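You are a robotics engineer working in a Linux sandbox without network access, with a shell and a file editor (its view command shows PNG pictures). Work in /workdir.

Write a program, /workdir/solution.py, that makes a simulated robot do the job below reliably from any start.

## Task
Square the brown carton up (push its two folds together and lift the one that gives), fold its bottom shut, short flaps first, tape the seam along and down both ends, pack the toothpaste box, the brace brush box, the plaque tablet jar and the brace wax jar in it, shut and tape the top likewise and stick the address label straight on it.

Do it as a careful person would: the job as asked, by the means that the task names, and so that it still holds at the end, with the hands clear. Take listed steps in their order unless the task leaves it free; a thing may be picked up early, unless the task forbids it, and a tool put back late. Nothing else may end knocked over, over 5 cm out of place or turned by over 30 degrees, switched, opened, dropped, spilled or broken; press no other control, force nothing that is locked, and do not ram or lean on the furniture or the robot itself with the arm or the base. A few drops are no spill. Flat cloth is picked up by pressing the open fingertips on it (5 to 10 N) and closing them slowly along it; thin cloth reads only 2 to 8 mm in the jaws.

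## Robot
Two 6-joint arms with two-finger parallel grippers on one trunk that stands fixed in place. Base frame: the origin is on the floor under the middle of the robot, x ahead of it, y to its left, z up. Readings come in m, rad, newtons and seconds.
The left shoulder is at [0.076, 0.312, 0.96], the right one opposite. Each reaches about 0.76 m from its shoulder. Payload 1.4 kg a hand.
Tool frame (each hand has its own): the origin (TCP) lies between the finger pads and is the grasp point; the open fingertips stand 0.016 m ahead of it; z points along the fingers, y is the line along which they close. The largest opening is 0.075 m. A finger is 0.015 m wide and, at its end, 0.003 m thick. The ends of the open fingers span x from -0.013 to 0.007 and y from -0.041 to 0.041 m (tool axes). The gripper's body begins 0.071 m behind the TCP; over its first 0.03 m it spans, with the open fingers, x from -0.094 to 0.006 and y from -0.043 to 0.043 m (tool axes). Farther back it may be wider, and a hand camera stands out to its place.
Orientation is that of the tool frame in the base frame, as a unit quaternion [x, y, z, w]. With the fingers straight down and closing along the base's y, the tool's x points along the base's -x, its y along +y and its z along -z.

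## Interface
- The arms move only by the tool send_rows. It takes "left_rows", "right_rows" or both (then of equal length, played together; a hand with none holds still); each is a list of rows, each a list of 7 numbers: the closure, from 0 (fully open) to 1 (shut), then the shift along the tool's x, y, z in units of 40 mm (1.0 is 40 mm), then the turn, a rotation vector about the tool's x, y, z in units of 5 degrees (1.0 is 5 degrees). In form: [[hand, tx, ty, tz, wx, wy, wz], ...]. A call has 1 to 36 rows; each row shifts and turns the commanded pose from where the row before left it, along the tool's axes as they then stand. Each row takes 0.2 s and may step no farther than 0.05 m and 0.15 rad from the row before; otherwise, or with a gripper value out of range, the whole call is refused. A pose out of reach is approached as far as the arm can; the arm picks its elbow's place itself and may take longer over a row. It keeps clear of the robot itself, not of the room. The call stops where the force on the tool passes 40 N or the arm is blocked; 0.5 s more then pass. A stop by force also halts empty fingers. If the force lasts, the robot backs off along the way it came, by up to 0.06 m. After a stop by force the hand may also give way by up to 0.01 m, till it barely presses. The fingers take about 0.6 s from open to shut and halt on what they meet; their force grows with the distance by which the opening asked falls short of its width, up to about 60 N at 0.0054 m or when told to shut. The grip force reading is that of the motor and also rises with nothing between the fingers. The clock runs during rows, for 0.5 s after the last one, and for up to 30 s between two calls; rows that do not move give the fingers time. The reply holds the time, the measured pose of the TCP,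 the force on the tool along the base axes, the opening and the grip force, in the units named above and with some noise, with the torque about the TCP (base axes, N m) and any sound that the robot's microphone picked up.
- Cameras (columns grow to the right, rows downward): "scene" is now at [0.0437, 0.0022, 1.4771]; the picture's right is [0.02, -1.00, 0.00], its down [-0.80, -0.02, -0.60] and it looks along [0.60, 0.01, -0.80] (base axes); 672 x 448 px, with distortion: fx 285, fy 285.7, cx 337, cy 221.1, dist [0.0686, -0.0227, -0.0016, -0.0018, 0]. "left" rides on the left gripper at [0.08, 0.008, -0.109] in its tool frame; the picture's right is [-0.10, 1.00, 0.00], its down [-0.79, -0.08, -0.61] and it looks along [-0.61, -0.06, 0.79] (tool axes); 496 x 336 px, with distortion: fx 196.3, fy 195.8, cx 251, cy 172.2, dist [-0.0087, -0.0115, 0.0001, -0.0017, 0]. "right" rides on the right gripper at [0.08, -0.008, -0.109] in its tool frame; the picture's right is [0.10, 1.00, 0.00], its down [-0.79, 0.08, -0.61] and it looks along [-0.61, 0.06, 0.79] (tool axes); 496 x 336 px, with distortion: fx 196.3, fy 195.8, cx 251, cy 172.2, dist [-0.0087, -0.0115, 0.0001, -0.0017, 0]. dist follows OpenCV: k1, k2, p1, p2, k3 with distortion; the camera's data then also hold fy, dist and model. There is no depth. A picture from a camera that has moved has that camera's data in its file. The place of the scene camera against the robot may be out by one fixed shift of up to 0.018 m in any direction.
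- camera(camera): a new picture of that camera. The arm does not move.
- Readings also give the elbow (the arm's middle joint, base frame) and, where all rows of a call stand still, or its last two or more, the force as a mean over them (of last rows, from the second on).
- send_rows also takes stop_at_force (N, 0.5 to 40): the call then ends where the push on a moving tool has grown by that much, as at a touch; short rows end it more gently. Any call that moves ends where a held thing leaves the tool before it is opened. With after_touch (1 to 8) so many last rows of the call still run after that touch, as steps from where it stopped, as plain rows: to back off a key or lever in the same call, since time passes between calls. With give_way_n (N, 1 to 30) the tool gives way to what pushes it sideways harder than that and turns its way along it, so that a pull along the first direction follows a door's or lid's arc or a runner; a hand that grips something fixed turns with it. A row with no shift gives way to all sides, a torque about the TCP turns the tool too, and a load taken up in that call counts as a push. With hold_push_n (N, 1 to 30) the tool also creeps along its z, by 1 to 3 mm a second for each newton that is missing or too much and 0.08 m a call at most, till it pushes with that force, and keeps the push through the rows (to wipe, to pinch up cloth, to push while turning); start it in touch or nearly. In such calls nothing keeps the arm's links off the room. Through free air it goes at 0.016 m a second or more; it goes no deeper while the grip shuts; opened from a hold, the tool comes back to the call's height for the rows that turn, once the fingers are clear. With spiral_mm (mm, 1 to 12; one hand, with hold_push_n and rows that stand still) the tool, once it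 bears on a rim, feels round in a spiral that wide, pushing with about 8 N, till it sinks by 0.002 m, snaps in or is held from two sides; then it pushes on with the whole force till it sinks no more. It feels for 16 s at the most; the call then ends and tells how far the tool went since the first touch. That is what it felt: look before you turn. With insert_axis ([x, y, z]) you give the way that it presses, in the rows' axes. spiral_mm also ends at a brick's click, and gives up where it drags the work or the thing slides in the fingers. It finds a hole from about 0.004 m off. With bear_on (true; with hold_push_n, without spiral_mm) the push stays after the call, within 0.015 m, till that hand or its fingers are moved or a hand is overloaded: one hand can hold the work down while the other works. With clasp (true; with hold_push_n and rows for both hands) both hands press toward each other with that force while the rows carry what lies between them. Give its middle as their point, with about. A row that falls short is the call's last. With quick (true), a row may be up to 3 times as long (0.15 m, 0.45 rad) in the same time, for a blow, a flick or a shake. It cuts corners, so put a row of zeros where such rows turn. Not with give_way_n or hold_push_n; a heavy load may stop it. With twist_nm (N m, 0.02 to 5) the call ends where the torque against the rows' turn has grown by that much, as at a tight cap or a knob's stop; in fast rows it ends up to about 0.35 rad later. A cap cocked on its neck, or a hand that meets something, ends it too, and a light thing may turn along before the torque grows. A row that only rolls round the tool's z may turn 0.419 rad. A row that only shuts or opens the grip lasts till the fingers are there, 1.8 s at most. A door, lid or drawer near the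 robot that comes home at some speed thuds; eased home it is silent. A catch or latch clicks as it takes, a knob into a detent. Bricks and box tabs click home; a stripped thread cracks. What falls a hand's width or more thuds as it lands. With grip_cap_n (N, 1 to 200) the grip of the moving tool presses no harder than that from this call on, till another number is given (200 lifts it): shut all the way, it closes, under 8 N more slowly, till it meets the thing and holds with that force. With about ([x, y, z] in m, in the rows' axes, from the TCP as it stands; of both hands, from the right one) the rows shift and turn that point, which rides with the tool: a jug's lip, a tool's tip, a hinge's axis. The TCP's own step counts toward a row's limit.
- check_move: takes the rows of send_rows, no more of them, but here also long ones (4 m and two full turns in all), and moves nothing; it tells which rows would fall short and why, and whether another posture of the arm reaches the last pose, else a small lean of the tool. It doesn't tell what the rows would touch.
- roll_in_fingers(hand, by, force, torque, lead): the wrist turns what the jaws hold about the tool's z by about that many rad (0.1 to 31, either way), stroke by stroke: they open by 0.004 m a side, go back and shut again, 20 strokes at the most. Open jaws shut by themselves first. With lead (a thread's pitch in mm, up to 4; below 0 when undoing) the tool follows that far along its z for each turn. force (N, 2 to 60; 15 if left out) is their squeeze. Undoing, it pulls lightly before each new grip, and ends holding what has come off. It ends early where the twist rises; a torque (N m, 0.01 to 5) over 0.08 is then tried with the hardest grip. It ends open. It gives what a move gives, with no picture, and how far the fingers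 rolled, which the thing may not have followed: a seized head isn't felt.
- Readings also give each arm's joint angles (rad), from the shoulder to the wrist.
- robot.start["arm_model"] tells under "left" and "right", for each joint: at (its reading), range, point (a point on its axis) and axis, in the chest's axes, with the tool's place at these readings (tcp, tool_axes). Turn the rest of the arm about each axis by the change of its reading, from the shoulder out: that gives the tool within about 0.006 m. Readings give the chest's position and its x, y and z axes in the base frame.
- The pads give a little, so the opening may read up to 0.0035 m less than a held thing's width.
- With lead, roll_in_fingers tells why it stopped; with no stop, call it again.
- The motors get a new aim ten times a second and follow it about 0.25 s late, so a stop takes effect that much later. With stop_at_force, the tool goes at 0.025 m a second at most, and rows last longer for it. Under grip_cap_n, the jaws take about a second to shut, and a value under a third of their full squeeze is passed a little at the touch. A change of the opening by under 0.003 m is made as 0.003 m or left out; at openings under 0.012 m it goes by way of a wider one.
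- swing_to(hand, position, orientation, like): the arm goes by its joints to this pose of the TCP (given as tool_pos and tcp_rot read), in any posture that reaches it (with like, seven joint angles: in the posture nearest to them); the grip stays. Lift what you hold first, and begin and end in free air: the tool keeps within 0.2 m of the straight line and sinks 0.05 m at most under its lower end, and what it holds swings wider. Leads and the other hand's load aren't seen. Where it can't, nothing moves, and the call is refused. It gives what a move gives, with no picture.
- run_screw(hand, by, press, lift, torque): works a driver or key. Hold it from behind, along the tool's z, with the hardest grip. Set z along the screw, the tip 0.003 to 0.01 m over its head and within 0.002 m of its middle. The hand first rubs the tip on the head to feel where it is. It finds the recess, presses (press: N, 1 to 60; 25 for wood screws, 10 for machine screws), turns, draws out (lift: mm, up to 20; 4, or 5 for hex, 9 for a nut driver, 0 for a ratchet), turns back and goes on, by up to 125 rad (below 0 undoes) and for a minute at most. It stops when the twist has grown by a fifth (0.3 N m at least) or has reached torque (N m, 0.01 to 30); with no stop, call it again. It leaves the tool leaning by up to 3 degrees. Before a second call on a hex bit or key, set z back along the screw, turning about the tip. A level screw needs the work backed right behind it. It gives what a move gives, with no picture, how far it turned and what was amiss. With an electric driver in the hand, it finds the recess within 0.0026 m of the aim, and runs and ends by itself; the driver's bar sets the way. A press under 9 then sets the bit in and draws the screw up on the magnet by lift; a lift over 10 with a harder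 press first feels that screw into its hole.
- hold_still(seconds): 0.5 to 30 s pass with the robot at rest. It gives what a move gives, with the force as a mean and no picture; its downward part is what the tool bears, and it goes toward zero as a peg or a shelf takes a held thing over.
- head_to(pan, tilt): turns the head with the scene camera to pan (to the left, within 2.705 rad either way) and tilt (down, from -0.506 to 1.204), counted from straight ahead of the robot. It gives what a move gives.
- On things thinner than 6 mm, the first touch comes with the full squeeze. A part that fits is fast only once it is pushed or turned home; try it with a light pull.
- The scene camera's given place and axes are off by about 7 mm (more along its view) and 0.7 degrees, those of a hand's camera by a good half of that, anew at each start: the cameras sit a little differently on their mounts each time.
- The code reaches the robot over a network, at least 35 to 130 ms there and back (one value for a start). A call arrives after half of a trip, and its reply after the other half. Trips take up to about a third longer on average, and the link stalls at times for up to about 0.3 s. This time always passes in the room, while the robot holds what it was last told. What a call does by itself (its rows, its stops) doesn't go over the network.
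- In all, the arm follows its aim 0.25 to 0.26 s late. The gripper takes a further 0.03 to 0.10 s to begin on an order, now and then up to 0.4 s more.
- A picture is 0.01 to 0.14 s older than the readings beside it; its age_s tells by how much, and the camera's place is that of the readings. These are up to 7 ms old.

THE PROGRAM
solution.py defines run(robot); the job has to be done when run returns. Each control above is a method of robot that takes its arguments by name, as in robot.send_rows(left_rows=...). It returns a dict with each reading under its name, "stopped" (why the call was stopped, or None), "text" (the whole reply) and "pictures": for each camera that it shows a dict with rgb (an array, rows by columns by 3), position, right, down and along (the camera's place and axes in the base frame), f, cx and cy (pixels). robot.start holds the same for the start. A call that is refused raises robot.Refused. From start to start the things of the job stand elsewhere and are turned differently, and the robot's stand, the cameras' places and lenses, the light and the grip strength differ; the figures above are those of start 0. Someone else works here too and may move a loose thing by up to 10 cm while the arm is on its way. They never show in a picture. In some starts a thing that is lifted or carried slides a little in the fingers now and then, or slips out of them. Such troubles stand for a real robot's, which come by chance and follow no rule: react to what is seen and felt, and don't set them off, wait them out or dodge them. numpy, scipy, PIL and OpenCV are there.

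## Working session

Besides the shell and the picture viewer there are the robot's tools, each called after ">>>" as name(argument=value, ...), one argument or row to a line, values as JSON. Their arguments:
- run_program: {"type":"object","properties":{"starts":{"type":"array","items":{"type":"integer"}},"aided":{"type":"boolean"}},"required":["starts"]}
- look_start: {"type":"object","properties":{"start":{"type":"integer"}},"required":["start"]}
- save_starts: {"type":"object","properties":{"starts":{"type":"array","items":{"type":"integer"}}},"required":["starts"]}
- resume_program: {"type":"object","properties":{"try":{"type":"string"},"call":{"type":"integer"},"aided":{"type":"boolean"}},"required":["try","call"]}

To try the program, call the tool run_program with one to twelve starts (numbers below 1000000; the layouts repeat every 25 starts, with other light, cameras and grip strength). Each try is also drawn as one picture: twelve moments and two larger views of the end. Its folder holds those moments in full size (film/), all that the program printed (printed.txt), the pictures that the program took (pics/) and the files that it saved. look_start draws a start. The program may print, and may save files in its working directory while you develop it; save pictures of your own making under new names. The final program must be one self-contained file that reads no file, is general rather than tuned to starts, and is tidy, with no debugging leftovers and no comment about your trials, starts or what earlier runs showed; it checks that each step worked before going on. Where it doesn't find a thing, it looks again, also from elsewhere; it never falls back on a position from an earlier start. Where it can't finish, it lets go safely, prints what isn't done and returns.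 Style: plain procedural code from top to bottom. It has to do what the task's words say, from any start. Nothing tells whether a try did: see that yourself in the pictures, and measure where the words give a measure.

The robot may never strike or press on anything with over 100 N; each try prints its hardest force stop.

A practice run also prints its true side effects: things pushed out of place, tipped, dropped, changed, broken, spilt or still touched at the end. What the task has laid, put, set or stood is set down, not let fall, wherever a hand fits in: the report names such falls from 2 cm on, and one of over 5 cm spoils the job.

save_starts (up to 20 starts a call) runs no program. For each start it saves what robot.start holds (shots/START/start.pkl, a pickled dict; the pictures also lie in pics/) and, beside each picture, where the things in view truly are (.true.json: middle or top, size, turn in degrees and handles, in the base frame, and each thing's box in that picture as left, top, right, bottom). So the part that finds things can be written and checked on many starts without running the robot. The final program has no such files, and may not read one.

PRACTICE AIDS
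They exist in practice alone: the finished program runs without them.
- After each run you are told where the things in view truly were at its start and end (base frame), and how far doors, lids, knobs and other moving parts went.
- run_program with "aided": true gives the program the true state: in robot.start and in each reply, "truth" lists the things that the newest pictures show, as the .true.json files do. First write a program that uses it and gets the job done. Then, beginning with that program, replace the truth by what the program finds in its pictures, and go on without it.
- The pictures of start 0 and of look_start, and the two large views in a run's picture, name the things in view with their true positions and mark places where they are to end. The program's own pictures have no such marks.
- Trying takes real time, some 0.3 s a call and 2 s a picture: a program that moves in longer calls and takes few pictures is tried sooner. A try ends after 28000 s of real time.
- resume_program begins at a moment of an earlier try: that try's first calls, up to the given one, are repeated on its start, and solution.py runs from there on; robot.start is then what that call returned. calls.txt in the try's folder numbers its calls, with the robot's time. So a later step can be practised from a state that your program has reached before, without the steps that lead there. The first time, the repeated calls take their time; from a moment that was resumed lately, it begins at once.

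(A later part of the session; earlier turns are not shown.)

```bash
cd /workdir && sed -n 480,980p dev/job.py
```

```text
    grip_gun("by the end", 12)
    yaw, R = S.gun.yaw, aim("right")[1]
    foot = S.gun.c + 0.235 * rz(yaw)[:, 0]
    go(right=[hand(arc(foot - back * rz(yaw)[:, 0], angle, yaw), R, 2) for angle, back in ((20, 0), (45, 0.06), (70, 0.13))], step=0.012); tr("raised", *gn())
    go(right=hand(arc(foot - 0.21 * rz(yaw)[:, 0], 90, yaw, 0.025), R), step=0.012); tr("hangs", *gn())
    grip("right", 0, thing="gun")
    foot = on_table(V(max(S.front + 0.33, 0.64), lane()))
    swing(right=hand(arc(foot - 0.21 * X, 90, 0, 0.035), lean(0, 20))); tr("turned", *gn())
    go(right=[hand(arc(foot - 0.12 * X, 70, 0, 0.035), lean(0, 35)), hand(arc(foot, 45, 0, 0.03), lean(0, 55))], step=0.012, turn=3)
    go(right=[hand(arc(foot, angle, 0), lean(0, tilt), 0) for angle, tilt in ((35, 55), (20, 45), (6, 30))], step=0.012, turn=3); tr("low", *gn())
    grip("right", 0, 12, thing="gun")
    go(right=hand(arc(foot, 0, 0, -0.002), lean(0, 25), -3), step=0.005); tr("laid", *gn())
    grip("right", 0.055, wait=2)
    go(right=(aim("right")[0] + 0.1 * Z, None))


def park_gun():
    """Bring the gun to its parking place, right side up, from wherever it lies."""
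    def fits(way):
        poses = [holding(*lying(place, lift), grasp=GRASPS[way]) for place in (S.gun, S.parking) for lift in (0, 0.1)]
        return clearance(*poses[0]) > 0 and min(room("right", *p) for p in poses) > -2

    misses = 0
    for _ in range(12):
        gun = S.gun = find_gun()
        parked = size(gun.c - S.parking.c) < 0.05 and abs(wrap(gun.yaw - S.parking.yaw)) < 25
        free = leeway(gun)[2] > -0.045 and hub(gun)[1] < S.box.c[1] - 0.15
        ways = [way for way in list(GRASPS)[:3] if free and fits(way)]; say("  ways", parked, ways)
        if parked and gun.side > 0:
            return
        if parked and gun.side < 0:
            turn_gun_over()
        elif ways and gun.side and misses < 2:
            try:
                move_gun(ways[0], S.parking)
            except Trouble as trouble:
                pass; say("MISHAP", trouble, frames(trouble))
                misses += 1
                let_go()
        else:
            misses = 0
            if gun.side:
                draw_gun()
            elif abs(gun.yaw) > 80 and outside(hub(gun) + 0.11 * rz(gun.yaw)[:, 0], S.box) > 0.06:
                tow_gun()
            else:
                topple_gun()
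            find_carton(S.box, reach=0.08)
    raise Trouble("the tape gun cannot be fetched")


def put_gun_back():
    park_gun()
    move_gun("plain", S.home)
    gun = find_gun()
    require(size(gun.c - S.home.c) < 0.035 and abs(wrap(gun.yaw - S.home.yaw)) < 20, "the tape gun is not back in its place")


# ---------------------------------------------------------------- squaring the carton up

def slide(points, goals, turns, force):
    """Press both shut hands on the carton at two points and slide them to two goals."""
    swing(**{s: at(s, points[s] + 0.09 * Z, turns[s], gap=0) for s in SIDES})
    go(**{s: at(s, points[s] + 0.02 * Z, turns[s]) for s in SIDES})
    go(**{s: [at(s, points[s] - 0.002 * Z, turns[s]), at(s, points[s], turns[s], -force * Z)] for s in SIDES}, step=0.005)
    lag = {s: np.zeros(3) for s in SIDES}
    for share in (0.34, 0.67, 1, 1, 1):
        wanted = goals(share)
        go(**{s: at(s, wanted[s] + lag[s], turns[s], -force * Z) for s in SIDES}, step=0.01)
        errors = {s: (wanted[s] - tips(s)) * V(1, 1, 0) for s in SIDES}
        lag = {s: lag[s] + 0.8 * errors[s] for s in SIDES}
        if share == 1 and max(map(size, errors.values())) < 0.004:
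            break
    go(**{s: at(s, tips(s), turns[s], -force / 2 * Z) for s in SIDES}, step=0.012)
    go(**{s: at(s, tips(s) + 0.06 * Z, turns[s]) for s in SIDES}, step=0.02)


def drag(box, c, yaw, spots, turns, force):
    """Slide the carton to a place and yaw by pressing on two spots of it."""
    def goals(share):
        moved = carton(box.c + share * (c - box.c), box.yaw + share * (yaw - box.yaw), box.skew)
        return {s: within(moved, *spots[s]) for s in SIDES}
    slide(goals(0), goals, turns, force)
    box.c, box.yaw = on_table(c), yaw


def make_room():
    """Bring the gun and the flat carton apart, so that a hand fits at each fold."""
    S.gun = find_gun()
    behind = S.spot[0] + 0.13 - hub(S.gun)[0]
    beside = S.gun.c[1] + 0.066 * abs(sin(S.gun.yaw)) - (S.spot[1] - 0.335)
    if behind > 0.012 or beside > 0.008:
        move_gun("plain", SimpleNamespace(c=on_table(V(S.gun.c[0] + max(behind, 0), min(S.gun.c[1], S.spot[1] - 0.335))), yaw=0, side=1))
    for _ in range(3):
        box = find_carton(S.box, skew=0.2, flaps=0.3)
        if size(box.c - S.spot) < 0.015 and abs(box.yaw) < 6:
            return
        drag(box, S.spot, 0, {"left": (0, 0.04, 0.01), "right": (0, -0.17, 0.012)},
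             {"left": lean(-45, 15), "right": lean(20, 15)}, 4)
    box = find_carton(S.box, skew=0.2, flaps=0.3)
    require(size(box.c - S.spot) < 0.03 and abs(box.yaw) < 12, "the flat carton does not slide")


# Angle of the lifted wall, push toward the left fold, push down, and the hand's tilt.
RAISING = ((26, 14, 0, 19.5), (32, 11, 0, 19.5), (45, 8, 0, 19.5), (58, 6, 0, 23), (70, 5, 0, 27), (80, 4.5, 0, 31),
           (90, 4.5, 3, 31), (97, 4.5, 9, 31))
OVERBENDING = ((105, 3, 8.5, 31), (115, 1, 7.5, 31), (125, 0, 6.5, 31), (133, 0, 6, 31), (139, 0, 6, 31))


def square_up():
    """The left hand stops the left fold. The right one pushes the right fold toward it, lifts it and overbends it."""
    if S.box.skew > 165:
        make_room()
    box, opened = S.box, 180 - S.box.skew
    G, x = rz(box.yaw), -0.035
    RL, RR = G @ lean(-90, 26, -90), G @ lean(90, 19.5, 90)
    start = V(x, -0.242, 0)

    def stop(push, down=18):
        return at("left", within(box, x, 0.111, 0.002), RL, G @ V(0, -push, -down))

    def arc(angle, push, down=0, tilt=19.5, clear=0.0):
        risen = V(0, WIDTH * (1 - cos(angle)), WIDTH * sin(angle) - 0.005)
        force = push * unit(V(0, WIDTH + LENGTH, 0) - risen) - down * Z
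        return at("right", within(box, *(start + risen + V(0, -clear, clear))), G @ lean(90, tilt, 90), G @ force, 0.015)

    def fold():
        return relative(box, tips("right")) - start

    swing(left=at("left", within(box, x, 0.114, 0.07), RL, gap=0), right=arc(opened, 0, clear=0.06), wait=1)
    require(glance("left") and size(S.box.c - box.c) < 0.012, "the carton has moved")
    go(left=at("left", within(box, x, 0.112, 0.018), RL), right=arc(opened, 0, clear=0.022), step=0.02)
    go(left=[at("left", within(box, x, 0.111, 0.002), RL, 4 * RL[:, 2]), stop(0)], step=0.005)
    if opened < 15:
        go(right=at("right", within(box, x, -0.266, 0.002), RR, 3 * RR[:, 2]), step=0.005)
        start[2] = relative(box, tips("right"))[2]; tr("table", mm(relative(box, tips("left"))), mm(relative(box, tips("right"))))
        go(right=at("right", within(box, x, -0.238, start[2] - 0.002), RR, G @ V(0, 3, -3)), step=0.005)
        start[1] = relative(box, tips("left"))[1] - 0.353
        go(left=stop(4), right=arc(2, 7, 2), step=0.005)
        start[1] += fold()[1]; tr("2", mm(relative(box, tips("left"))), mm(relative(box, tips("right"))))
        go(left=stop(5), right=arc(8, 7), step=0.005)
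        go(left=stop(12), right=arc(10, 18), step=0.01, turn=2.3); tr("10", mm(fold()))
        require(fold()[1] < 0.025, "the finger slipped off the carton's fold")
        go(right=arc(20, 17), step=0.006, turn=2.3); tr("20", mm(fold()))
        require(fold()[1] < 0.035, "the finger slipped off the carton's fold")
    go(left=[stop(7)] * 3 + [stop(4, 14)], right=[arc(*stage) for stage in RAISING if stage[0] > opened], step=0.01, turn=2.3); tr("97", mm(fold()))
    go(left=[at("left", within(box, x, 0.135, 0.04), RL), at("left", within(box, x, 0.25, 0.12), RL),
             at("left", within(box, x, 0.33, 0.2), G @ lean(-90, 10, -90))], step=0.03); tr("free", mm(fold()))
    go(right=[arc(*stage) for stage in OVERBENDING], step=0.01); tr("139", mm(fold()))
    bent = 180 - np.degrees(np.arcsin(min((fold()[2] + 0.005) / WIDTH, 1)))
    slid = fold()[1] - WIDTH * (1 - cos(bent))
    start[1] += slid
    go(right=[arc(angle, 0, 1, 31) for angle in (130, 120, 110, 100)] + [arc(95, 0, 0, 35, clear=0.04)], step=0.015)
    box = recheck(variant(c=within(box, 0, slid + 0.005, 0), skew=max(235 - bent, 99)), skew=6); say("  felt", round(bent), mm(slid))
    require(box.skew < 106, "the carton did not stay square")


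def pinching(slant, pitch):
    """Jaws that close across a level flap from the front left, then pitched down toward the far side."""
    return rot(Y, pitch) @ lean(-slant, 90, 90)


def stand_up():
    """Pinch the uppermost near flap of the lying carton and swing the carton onto its far end."""
    if not S.box.lying:
        return
    box, yaw, lower = S.box, 10, S.box.lower
    G, spot = rz(box.yaw), V(-0.095, 0.01, 0)
    roof, R = carton_quads(box)[0].mean(0), rz(box.yaw) @ pinching(47, 30)
    middle, goal = roof - 0.0718 * Z, S.stand
    foot = HINGE[0] + (BOARD if lower else FLAP[0])

    def swung(share, clear=0.012, over=0):
        c, B = middle + share * (goal - middle), rz(box.yaw + share * (yaw - box.yaw))
        c[2] = TABLE + foot * sin(90 * share) + 0.0735 * cos(90 * share) + clear
        return at("left", c + B @ rot(Y, 90 * share) @ (spot + 0.0718 * Z), B @ pinching(47, max(30, 90 * share + over)))

    swing(left=at("left", roof + G @ (spot + V(-0.05, 0.02, 0.06)), R, gap=0.056), wait=1)
    require(glance("left") and size(S.box.c - box.c) < 0.012, "the carton has moved")
    go(left=[at("left", roof + G @ (spot + shift), R) for shift in (V(-0.04, 0.015, -0.008), V(0, 0, -0.008))], step=0.015)
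    go(left=at("left", roof + G @ (spot + V(0.004, 0, 0.012)), R, gap=0.015), step=0.005)
    grip("left", 0, cap=20, thing="carton"); tr("pinched", opening("left"))
    go(left=[swung(share) for share in (0.1, 0.2, 0.33, 0.5)] + [swung(share, 0.02, 8) for share in (0.65, 0.8, 1)], step=0.015, turn=5.7); tr("hang")
    go(left=swung(1, -0.002), step=0.005, turn=2.3); tr("down")
    grip("left", 0.05)
    p, R = aim("left")
    go(left=(p - 0.07 * R[:, 2], R), step=0.02)
    recheck(carton(goal, yaw, box.skew + 4 * (not lower), lower=lower), reach=0.06, skew=4)


def variant(**changes):
    return SimpleNamespace(**{**vars(S.box), **changes})


def best_angle(views, box, flap):
    """The carton with one flap at whichever of its usual angles fits all the views best."""
    def merit(rival):
        expect(rival, place=0.005, yaw=2, skew=1, flaps=5)
        return sum(sight(view, shape_of(rival)).score for view in views)

    angles = [box.upper[flap]] + [angle for angle in (0, 27, 52, 88) if abs(angle - box.upper[flap]) > 12]
    return max((changed(box, np.r_[np.zeros(4), (angle - box.upper[flap]) * np.eye(4)[flap]]) for angle in angles), key=merit)


def recheck(guess, *doubtful, reach=0.05, **doubts):
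    """Find the opened carton in the scene picture, look at it from both hands, and read the doubtful flaps' angles."""
    box = find_carton(guess, reach=reach, **doubts)
    views = [S.view]
    for side, s in MIRROR.items():
        swing(**{side: facing(within(box, 0, 0, 0.12), lean(50 * s, 25), 0.33)}, wait=1)
        views.append(look(side))
    rest()
    if doubtful:
        for flap in doubtful:
            box = best_angle(views, box, flap)
        expect(box, flaps=5)
    require(all(glance(view.name, view) for view in views[not doubtful:]), "the carton has moved")
    return S.box


# ---------------------------------------------------------------- folding the flaps

FAR, LEFT, NEAR, RIGHT = range(4)
LEVER = 0.054


def crease(box, flap):
    """The middle of a flap's crease, on the inner face, and the directions out of the carton and along the crease."""
    a, b = carton_quads(box)[3 * flap + 1, :2]
    out = np.cross(unit(b - a), Z)
    return (a + b) / 2 - out * BOARD / 2, out, unit(b - a)


def leading(R, out, angle, gap):
    """From between the fingertips to the edge that touches a flap at this angle: the outer pad's, if the jaws are open."""
    x, y, _ = np.clip(5 * (out * cos(angle) + Z * sin(angle)) @ R, -1, 1)
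    return R @ V(-0.0015 - 0.0065 * x, np.sign(out @ R[:, 1]) * gap / 2 if gap else -0.003 * y, 0)


def on_flap(side, flap, R, angle, reach, push=0.0, clear=0.0, inward=0.0, lift=0.0, gap=0.0, lead=0.0):
    """Fingertips on a flap's outer face, this far from the crease, pushing across it and level inward, and leading it by an angle.

    Short flaps are pushed toward the long diagonal, which squares a skewed carton instead of collapsing it.
    """
    c, out, along = crease(S.box, flap)
    c = c + flap % 2 * np.interp(S.box.skew, [90, 97, 100, 120], [0, 0.008, 0.022, 0.028]) * along
    normal, radial = out * cos(angle + lead) + Z * sin(angle + lead), Z * cos(angle + lead) - out * sin(angle + lead)
    point = c + reach * radial + (BOARD + clear) * normal - leading(R, out, angle, gap) + lift * Z
    line = unit((S.box.c - c) * V(1, 1, 0))
    return at(side, point, R, (push * cos(angle) + inward) * line - push * sin(angle) * Z, gap)


def felt(side, flap, near):
    """The angle of the flap that this hand's tips lie on, and how far from the crease they lie."""
    c, out, _ = crease(S.box, flap)
    d = tips(side) + leading(pose(side)[1], out, near, S.gap[side]) - c
    d = V(d[2], -d @ out)
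    return wrap(heading(d) - 80) + 80 + np.degrees(np.arcsin(min(BOARD / size(d), 1))), size(d)


def toward(flap, tilt, roll=0):
    """A hand that leans in over a flap from outside."""
    return lean(S.box.yaw + 90 * flap + 180, tilt, roll)


def break_crease(side, flap, R, gap, push, brace):
    """Bend a fresh crease with a pad, pushing harder as long as it resists. brace(force) is the other hand's way point."""
    other, angle, reach, most = SIDES[side == "left"], max(S.box.upper[flap], 0), LEVER, push + 6
    go(**{side: on_flap(side, flap, R, angle, reach, gap=gap), other: brace(0)}, step=0.005)
    for _ in range(10):
        force = push * np.interp(angle, [25, 55], [1, 0.7])
        go(**{side: on_flap(side, flap, R, angle, reach, force, gap=gap, lead=12), other: brace(force * cos(angle + 18))}, step=0.005)
        before, (angle, lever) = angle, felt(side, flap, angle); tr(f"bend {flap} {force:.1f} {angle:.0f}:{lever*1000:.0f}", mm(relative(S.box, tips(side))), mm(relative(S.box, tips(other))))
        require(0.033 < lever < 0.074, "the finger slipped on a flap")
        if angle > 58:
            return
        reach = np.clip(reach + 0.6 * (LEVER - lever), LEVER - 0.008, LEVER + 0.012)
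        if angle < before + 8:
            push = min(push + 1.5, most)
    require(angle > 45, "a flap does not fold")


def break_short_creases():
    """Bend one short flap after the other with the pads of open jaws, while the other hand backs the carton."""
    flaps, G = {"left": LEFT, "right": RIGHT}, rz(S.box.yaw)
    turns = {s: G @ rot(Y, -25) @ G.T @ toward(flaps[s], 12, 90 * MIRROR[s]) for s in SIDES}

    def astride(side, angle, reach, **how):
        return on_flap(side, flaps[side], turns[side], angle, reach, gap=0.055, **how)

    left, right = S.box.upper[[LEFT, RIGHT]]
    if min(left, right) > 17:
        return
    swing(**{s: astride(s, 0, 0.057, clear=0.02, lift=0.05) for s in SIDES})
    if right < 17:
        go(right=astride("right", 0, 0.057, clear=0.018), left=astride("left", 0, 0.026, clear=0.018), step=0.02)
        break_crease("right", RIGHT, turns["right"], 0.055, 6, lambda force: astride("left", 0, 0.026, inward=force))
        go(right=[astride("right", 50, 0.055), astride("right", 35, 0.05, clear=0.004)],
           left=[astride("left", 0, 0.026), astride("left", 0, 0.035, clear=0.01)], step=0.01)
    go(right=astride("right", 35, 0.024, clear=0.006), left=astride("left", 0, 0.057, clear=0.01), step=0.01)
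    break_crease("left", LEFT, turns["left"], 0.055, 6, lambda force: astride("right", 35, 0.024, inward=force))
    go(left=[astride("left", 45, 0.055), astride("left", 30, 0.057, clear=0.01), astride("left", 30, 0.057, clear=0.01, lift=0.05)],
       right=[astride("right", 35, 0.024), astride("right", 30, 0.04, clear=0.01), astride("right", 30, 0.057, clear=0.01, lift=0.05)], step=0.012); tr("broken")
    box = recheck(variant(upper=V(0, 28, 0, 26), skew=min(S.box.skew, 95)), LEFT, RIGHT, flaps=(3, 8, 3, 8))
    require(min(box.upper[[LEFT, RIGHT]]) > 15, "the short flaps do not bend")


def fold_short_flaps():
    """Overbend both short flaps together so that they rest level."""
    flaps = {"left": LEFT, "right": RIGHT}

    def way(side, angle, **how):
        tilt = np.interp(angle, [55, 90, 115, 135, 150, 168], [50, 40, 35, 28, 21, 15])
        return on_flap(side, flaps[side], toward(flaps[side], tilt), angle, 0.048, **how)

    break_short_creases(); mark("broken")
    swing(**{s: way(s, 28, clear=0.02, lift=0.05) for s in SIDES})
    go(**{s: way(s, 28, clear=0.015) for s in SIDES}, step=0.02)
    go(**{s: [way(s, 35)] + [way(s, angle, push=3) for angle in (55, 70, 85, 100, 120)] for s in SIDES}, step=0.006); tr("120", [round(felt(s, flaps[s], 120)[0]) for s in SIDES])
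    go(**{s: [way(s, 135, push=4), way(s, 150, push=5), way(s, 168, push=6)] for s in SIDES}, step=0.004); tr("168", [round(felt(s, flaps[s], 160)[0]) for s in SIDES])
    go(**{s: [way(s, angle) for angle in (155, 140, 120, 100, 80)] + [way(s, 70, clear=0.015, lift=0.07)] for s in SIDES}, step=0.01)
    box = recheck(variant(upper=V(0, 87, 0, 87), skew=93), LEFT, RIGHT, flaps=(4, 8, 4, 8))
    require(min(box.upper[[LEFT, RIGHT]]) > 80, "the short flaps do not stay down")


def turn_carton():
    """Bring the standing carton to where it is taped, unless it is there. While its top is open, carry it by a long flap."""
    box, c, yaw = S.box, S.bench.c, S.bench.yaw
    flap, angle, apart = (FAR, box.upper[FAR], 0.036) if box.upper[NEAR] > 20 else (NEAR, 0, 0.05)

    def way(share, lift=0.0, gap=None):
        moved = changed(box, np.r_[share * (c - box.c)[:2], share * (yaw - box.yaw), np.zeros(5)])
        (middle, out, _), A = crease(moved, flap), rz(moved.yaw) @ rot(Y, -angle)
        point = middle + out * BOARD / 2 + A @ V(0, 0.01, 0.042 + lift) + 0.06 * sin(angle) * (lift > 0.05) * Z
        return at("left", point, A @ pinching(45, 90), gap=gap)

    if size(box.c - c) < 0.03 and abs(box.yaw - yaw) < 10:
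        return
    if angle > 70:
        return bring_round(c, yaw)
    swing(left=way(0, 0.07, apart), wait=1)
    require(glance("left") and size(S.box.c - box.c) < 0.012, "the carton has moved")
    go(left=[way(0, 0.045), way(0)], step=0.015)
    grip("left", 0.015)
    grip("left", 0, cap=25, thing="carton")
    go(left=[way(share, 0.003) for share in (0.25, 0.5, 0.75, 1)], step=0.012, turn=4)
    go(left=way(1, -0.001), step=0.005)
    grip("left", apart - 0.005)
    go(left=[way(1, 0.045), way(1, 0.07)], step=0.02)
    box = recheck(variant(c=c, yaw=yaw))
    require(size(box.c - c) < 0.025 and abs(box.yaw - yaw) < 8, "the carton did not come along")


def along_seam(tilt):
    """The left hand leaning in over the carton's left end, with its jaws across the seam."""
    return lean(S.box.yaw - 90, tilt)


def over_far_flap(outward):
    """The left hand along the far flap, leaning away from the right one."""
    return rot(rz(S.box.yaw) @ Y, outward) @ along_seam(30)


def fold_near_flap():
    """The right hand folds the near flap while the shut left one backs the carton low on the far flap."""
    R = toward(NEAR, 28, -90)

    def near(angle, reach, **how):
        return on_flap("right", NEAR, R, angle, reach, gap=0.035, **how)

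    def back(**how):
        return on_flap("left", FAR, over_far_flap(33), 0, 0.026, **how)

    if S.box.upper[NEAR] > 38:
        return
    turn_carton()
    swing(left=back(clear=0.025, lift=0.08), right=near(0, LEVER, clear=0.018, lift=0.05))
    go(left=back(clear=0.018), right=near(0, LEVER, clear=0.015), step=0.02)
    break_crease("right", NEAR, R, 0.035, 8, lambda force: back(inward=force))
    go(right=[near(78, 0.05, push=6), near(90, 0.046, push=10)], left=[back(), back(clear=0.01)], step=0.005); tr("near down", np.round(felt("right", NEAR, 90), 3))
    go(right=[near(70, 0.046, clear=0.005), near(50, 0.052, clear=0.01), near(50, 0.052, clear=0.02, lift=0.05)],
       left=[back(clear=0.02), back(clear=0.025, lift=0.08)], step=0.01)
    box = recheck(variant(upper=V(0, 88, 52, 88)), NEAR, flaps=(4, 3, 8, 3))
    require(box.upper[NEAR] > 38, "the near flap does not stay folded")


def fold_far_flap():
    """The right hand's open jaws hold the near flap, the short flaps and the carton down; the left hand folds the far flap."""
    R = toward(NEAR, 35, -90)

    def far(angle, reach, **how):
        return on_flap("left", FAR, over_far_flap(12), angle, reach, gap=0.04, **how)

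    def hold(lift=0.0, away=0.0, down=0.0, inward=0.0):
        c, out, _ = crease(S.box, NEAR)
        point = c + (0.01 + away - 0.025 * cos(35)) * out + (0.004 + lift - 0.025 * sin(35)) * Z
        return at("right", point, R, -inward * out - down * Z, gap=0.05)

    if S.box.upper[FAR] > 38:
        return
    turn_carton()
    swing(left=far(0, 0.057, clear=0.018, lift=0.05), right=hold(0.09, 0.013))
    go(left=far(0, 0.057, clear=0.015), right=hold(0.05, 0.008), step=0.02)
    go(right=[hold(0.02, 0.007, 3), hold(0.003, 0.003, 10), hold(down=14)], step=0.005); tr("cradle", mm(relative(S.box, tips("right"))))
    require(tips("right")[2] < crease(S.box, NEAR)[0][2], "the near flap does not go down")
    break_crease("left", FAR, over_far_flap(12), 0.04, 8, lambda force: hold(down=14, inward=max(force - 4, 0)))
    go(left=[far(78, 0.048, push=6), far(90, 0.042, push=11)], right=hold(down=12), step=0.005); tr("far down", np.round(felt("left", FAR, 90), 3))
    go(left=[far(70, 0.04, clear=0.005), far(50, 0.05, clear=0.01), far(50, 0.05, clear=0.02, lift=0.05)],
       right=[hold(0.01, 0, 5), hold(0.04, 0.008), hold(0.09, 0.023)], step=0.01)
    box = recheck(variant(upper=V(50, 88, 52, 88)), FAR, flaps=(10, 3, 6, 3))
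    require(min(box.upper[[FAR, NEAR]]) > 35, "the long flaps do not stay folded")


# ---------------------------------------------------------------- taping

END, TAIL = LENGTH / 2 + BOARD + 0.012, (0.043, 0.048)


def on_top(v, u, height=0.0):
    """A point over the shut long flaps."""
    return within(S.box, v, u, crease(S.box, FAR)[0][2] - TABLE + BOARD + height)


def rolling(u, height, pitch, along=0.0, down=0.0, v=0.0):
    """The upright gun with its roller's axle at this place by the seam and its handle pitched forward."""
    G = rz(S.box.yaw)
    axes = G @ rot(X, -pitch) @ np.array([[0, 0, -1], [0, -1, 0], [-1, 0, 0]])
    return holding(on_top(v, u, height), axes, G @ V(0, along, -down))


def aside():
    """The upright gun beside the carton: higher than its top, and low over the table, where it is turned over."""
    return [rolling(-0.16, height, 0, v=-0.11) for height in (0.04, TABLE + 0.06 - on_top(0, 0)[2])]


def straddle(height, down=0.0, back=0.0):
    """The left hand's open jaws on both long flaps, pushing down and back toward the right end."""
    return at("left", on_top(0, 0.065, height), along_seam(35), rz(S.box.yaw) @ V(0, -back, -down), 0.07)


def steady(height, down=0.0, v=0.05):
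    """The shut left hand on the far flap, out of the gun's way."""
    return at("left", on_top(v, 0.02, height), lean(-82, 60, -30), -down * Z, 0)


def rips():
    """How often the tape has been heard to come off its roll, as it does while it is being laid."""
    return S.heard.count("rip")


def seat_gun():
    """Learn from the outlines of its red hub and handle how the gun sits between the pads. Tells whether they were seen."""
    def project(t):
        return pixels(view, p + (marks - t[:3]) @ lean(t[4], t[3], 180) @ R.T).T[::-1]

    def misfit(t):
        rows, columns = project(t)
        return np.r_[map_coordinates(depth, (rows, columns), order=1, mode="nearest") * np.clip(rows / 4 - 1, 0, 1), t[1] / 0.002, t[4] / 2]

    def share(result):
        shown = project(result.x)[0] > 8
        return (abs(result.fun[:-2][shown]) < 1.5).sum() / max(shown.sum(), 20)

    view, (p, R) = look("right"), pose("right")
    red = cv2.medianBlur(coloured(view, "red").astype(np.uint8), 5)
    depth = cv2.GaussianBlur(cv2.distanceTransform(red, cv2.DIST_L2, 5) - cv2.distanceTransform(1 - red, cv2.DIST_L2, 5), (0, 0), 1)
    marks = np.array([V(0.1233 + 0.0334 * cos(a), 0.0244 + 0.0334 * sin(a), 0.0292) for a in range(80, 281, 8)]
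                     + [V(0.0693, y, 0.0156) for y in np.linspace(-0.005, 0.004, 8)]
                     + [V(x, y, 0.0136) for x in (0.061, 0.064) for y in (-0.0097, 0.0097)])
    best = max((least_squares(misfit, V(x, 0, z, tilt, 0), x_scale=V(1, 1, 1, 1000, 1000), loss="soft_l1")
                for x in (0.03, 0.047) for z in (-0.002, 0.014) for tilt in (10, 30)), key=lambda result: share(result) - result.cost / 100)
    offset, tilt = best.x[:3] * V(1, 0, 1), best.x[3]; say("  seat", mm(best.x[:3] - GRASPS["reversed"][0]), round(tilt - 20, 1), round(best.x[4], 1), round(share(best), 2), round(best.cost, 1), mm((ROLLER - offset) @ rot(Y, 20 - tilt) - ROLLER + GRASPS['reversed'][0]))
    roller = lean(0, tilt, 180).T @ (ROLLER - offset)
    if share(best) > 0.8 and size(roller - S.pivot["right"]) > 0.005:
        S.grasp, S.pivot["right"] = (offset, lean(0, tilt, 180)), roller
    return share(best) > 0.8


def shut_long_flaps():
    """Bring the upright gun before the right end, then press both long flaps down with the left hand."""
    swing(right=aside()[1])
    require(seat_gun(), "the tape gun has slid in the fingers")
    go(right=[rolling(-0.16, -TAIL[0], 0, v=-0.04), rolling(-END - 0.02, -TAIL[0], -8)], step=0.03)
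    swing(left=straddle(0.1), wait=1)
    require(glance("left") or S.box.upper.min() > 80, "the carton has moved")
    require(seat_gun(), "the tape gun has slid in the fingers")
    go(left=straddle(0.04), right=rolling(-END - 0.02, -TAIL[0], -8), step=0.015)
    go(left=[straddle(0.025, 2), straddle(0.012, 8), straddle(0, 16)], step=0.005); tr("straddle", mm(relative(S.box, tips("left") - on_top(0, 0) + S.box.c)))


def tape_first_end(push):
    """Roll up the right end, hop over its edge and roll on to the middle. Tells whether the tape came along."""
    seat_gun()
    go(right=[rolling(-END + 0.003, -TAIL[0], -8), rolling(-END, -TAIL[0], -8, push)], left=[straddle(0, 16), straddle(0, 16, push - 3)], step=0.004); tr("press", *where())
    go(right=[rolling(-END, -0.02, -8, push, -0.5), rolling(-END, -0.012, -8, push - 1)], step=0.004); tr("up", *where())
    before = rips()
    go(right=[rolling(-END - 0.003, -0.011, -8), rolling(-END - 0.003, 0.006, -5), rolling(-END + 0.006, 0.02, -3)], left=straddle(0, 16), step=0.005)
    for u in (-0.089, -0.076):
        seat_gun()
        go(right=[rolling(u, 0.02, 0), rolling(u, 0.008, 0), rolling(u, 0.01, 0, 0, push)], step=0.004); tr("land", *where())
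```

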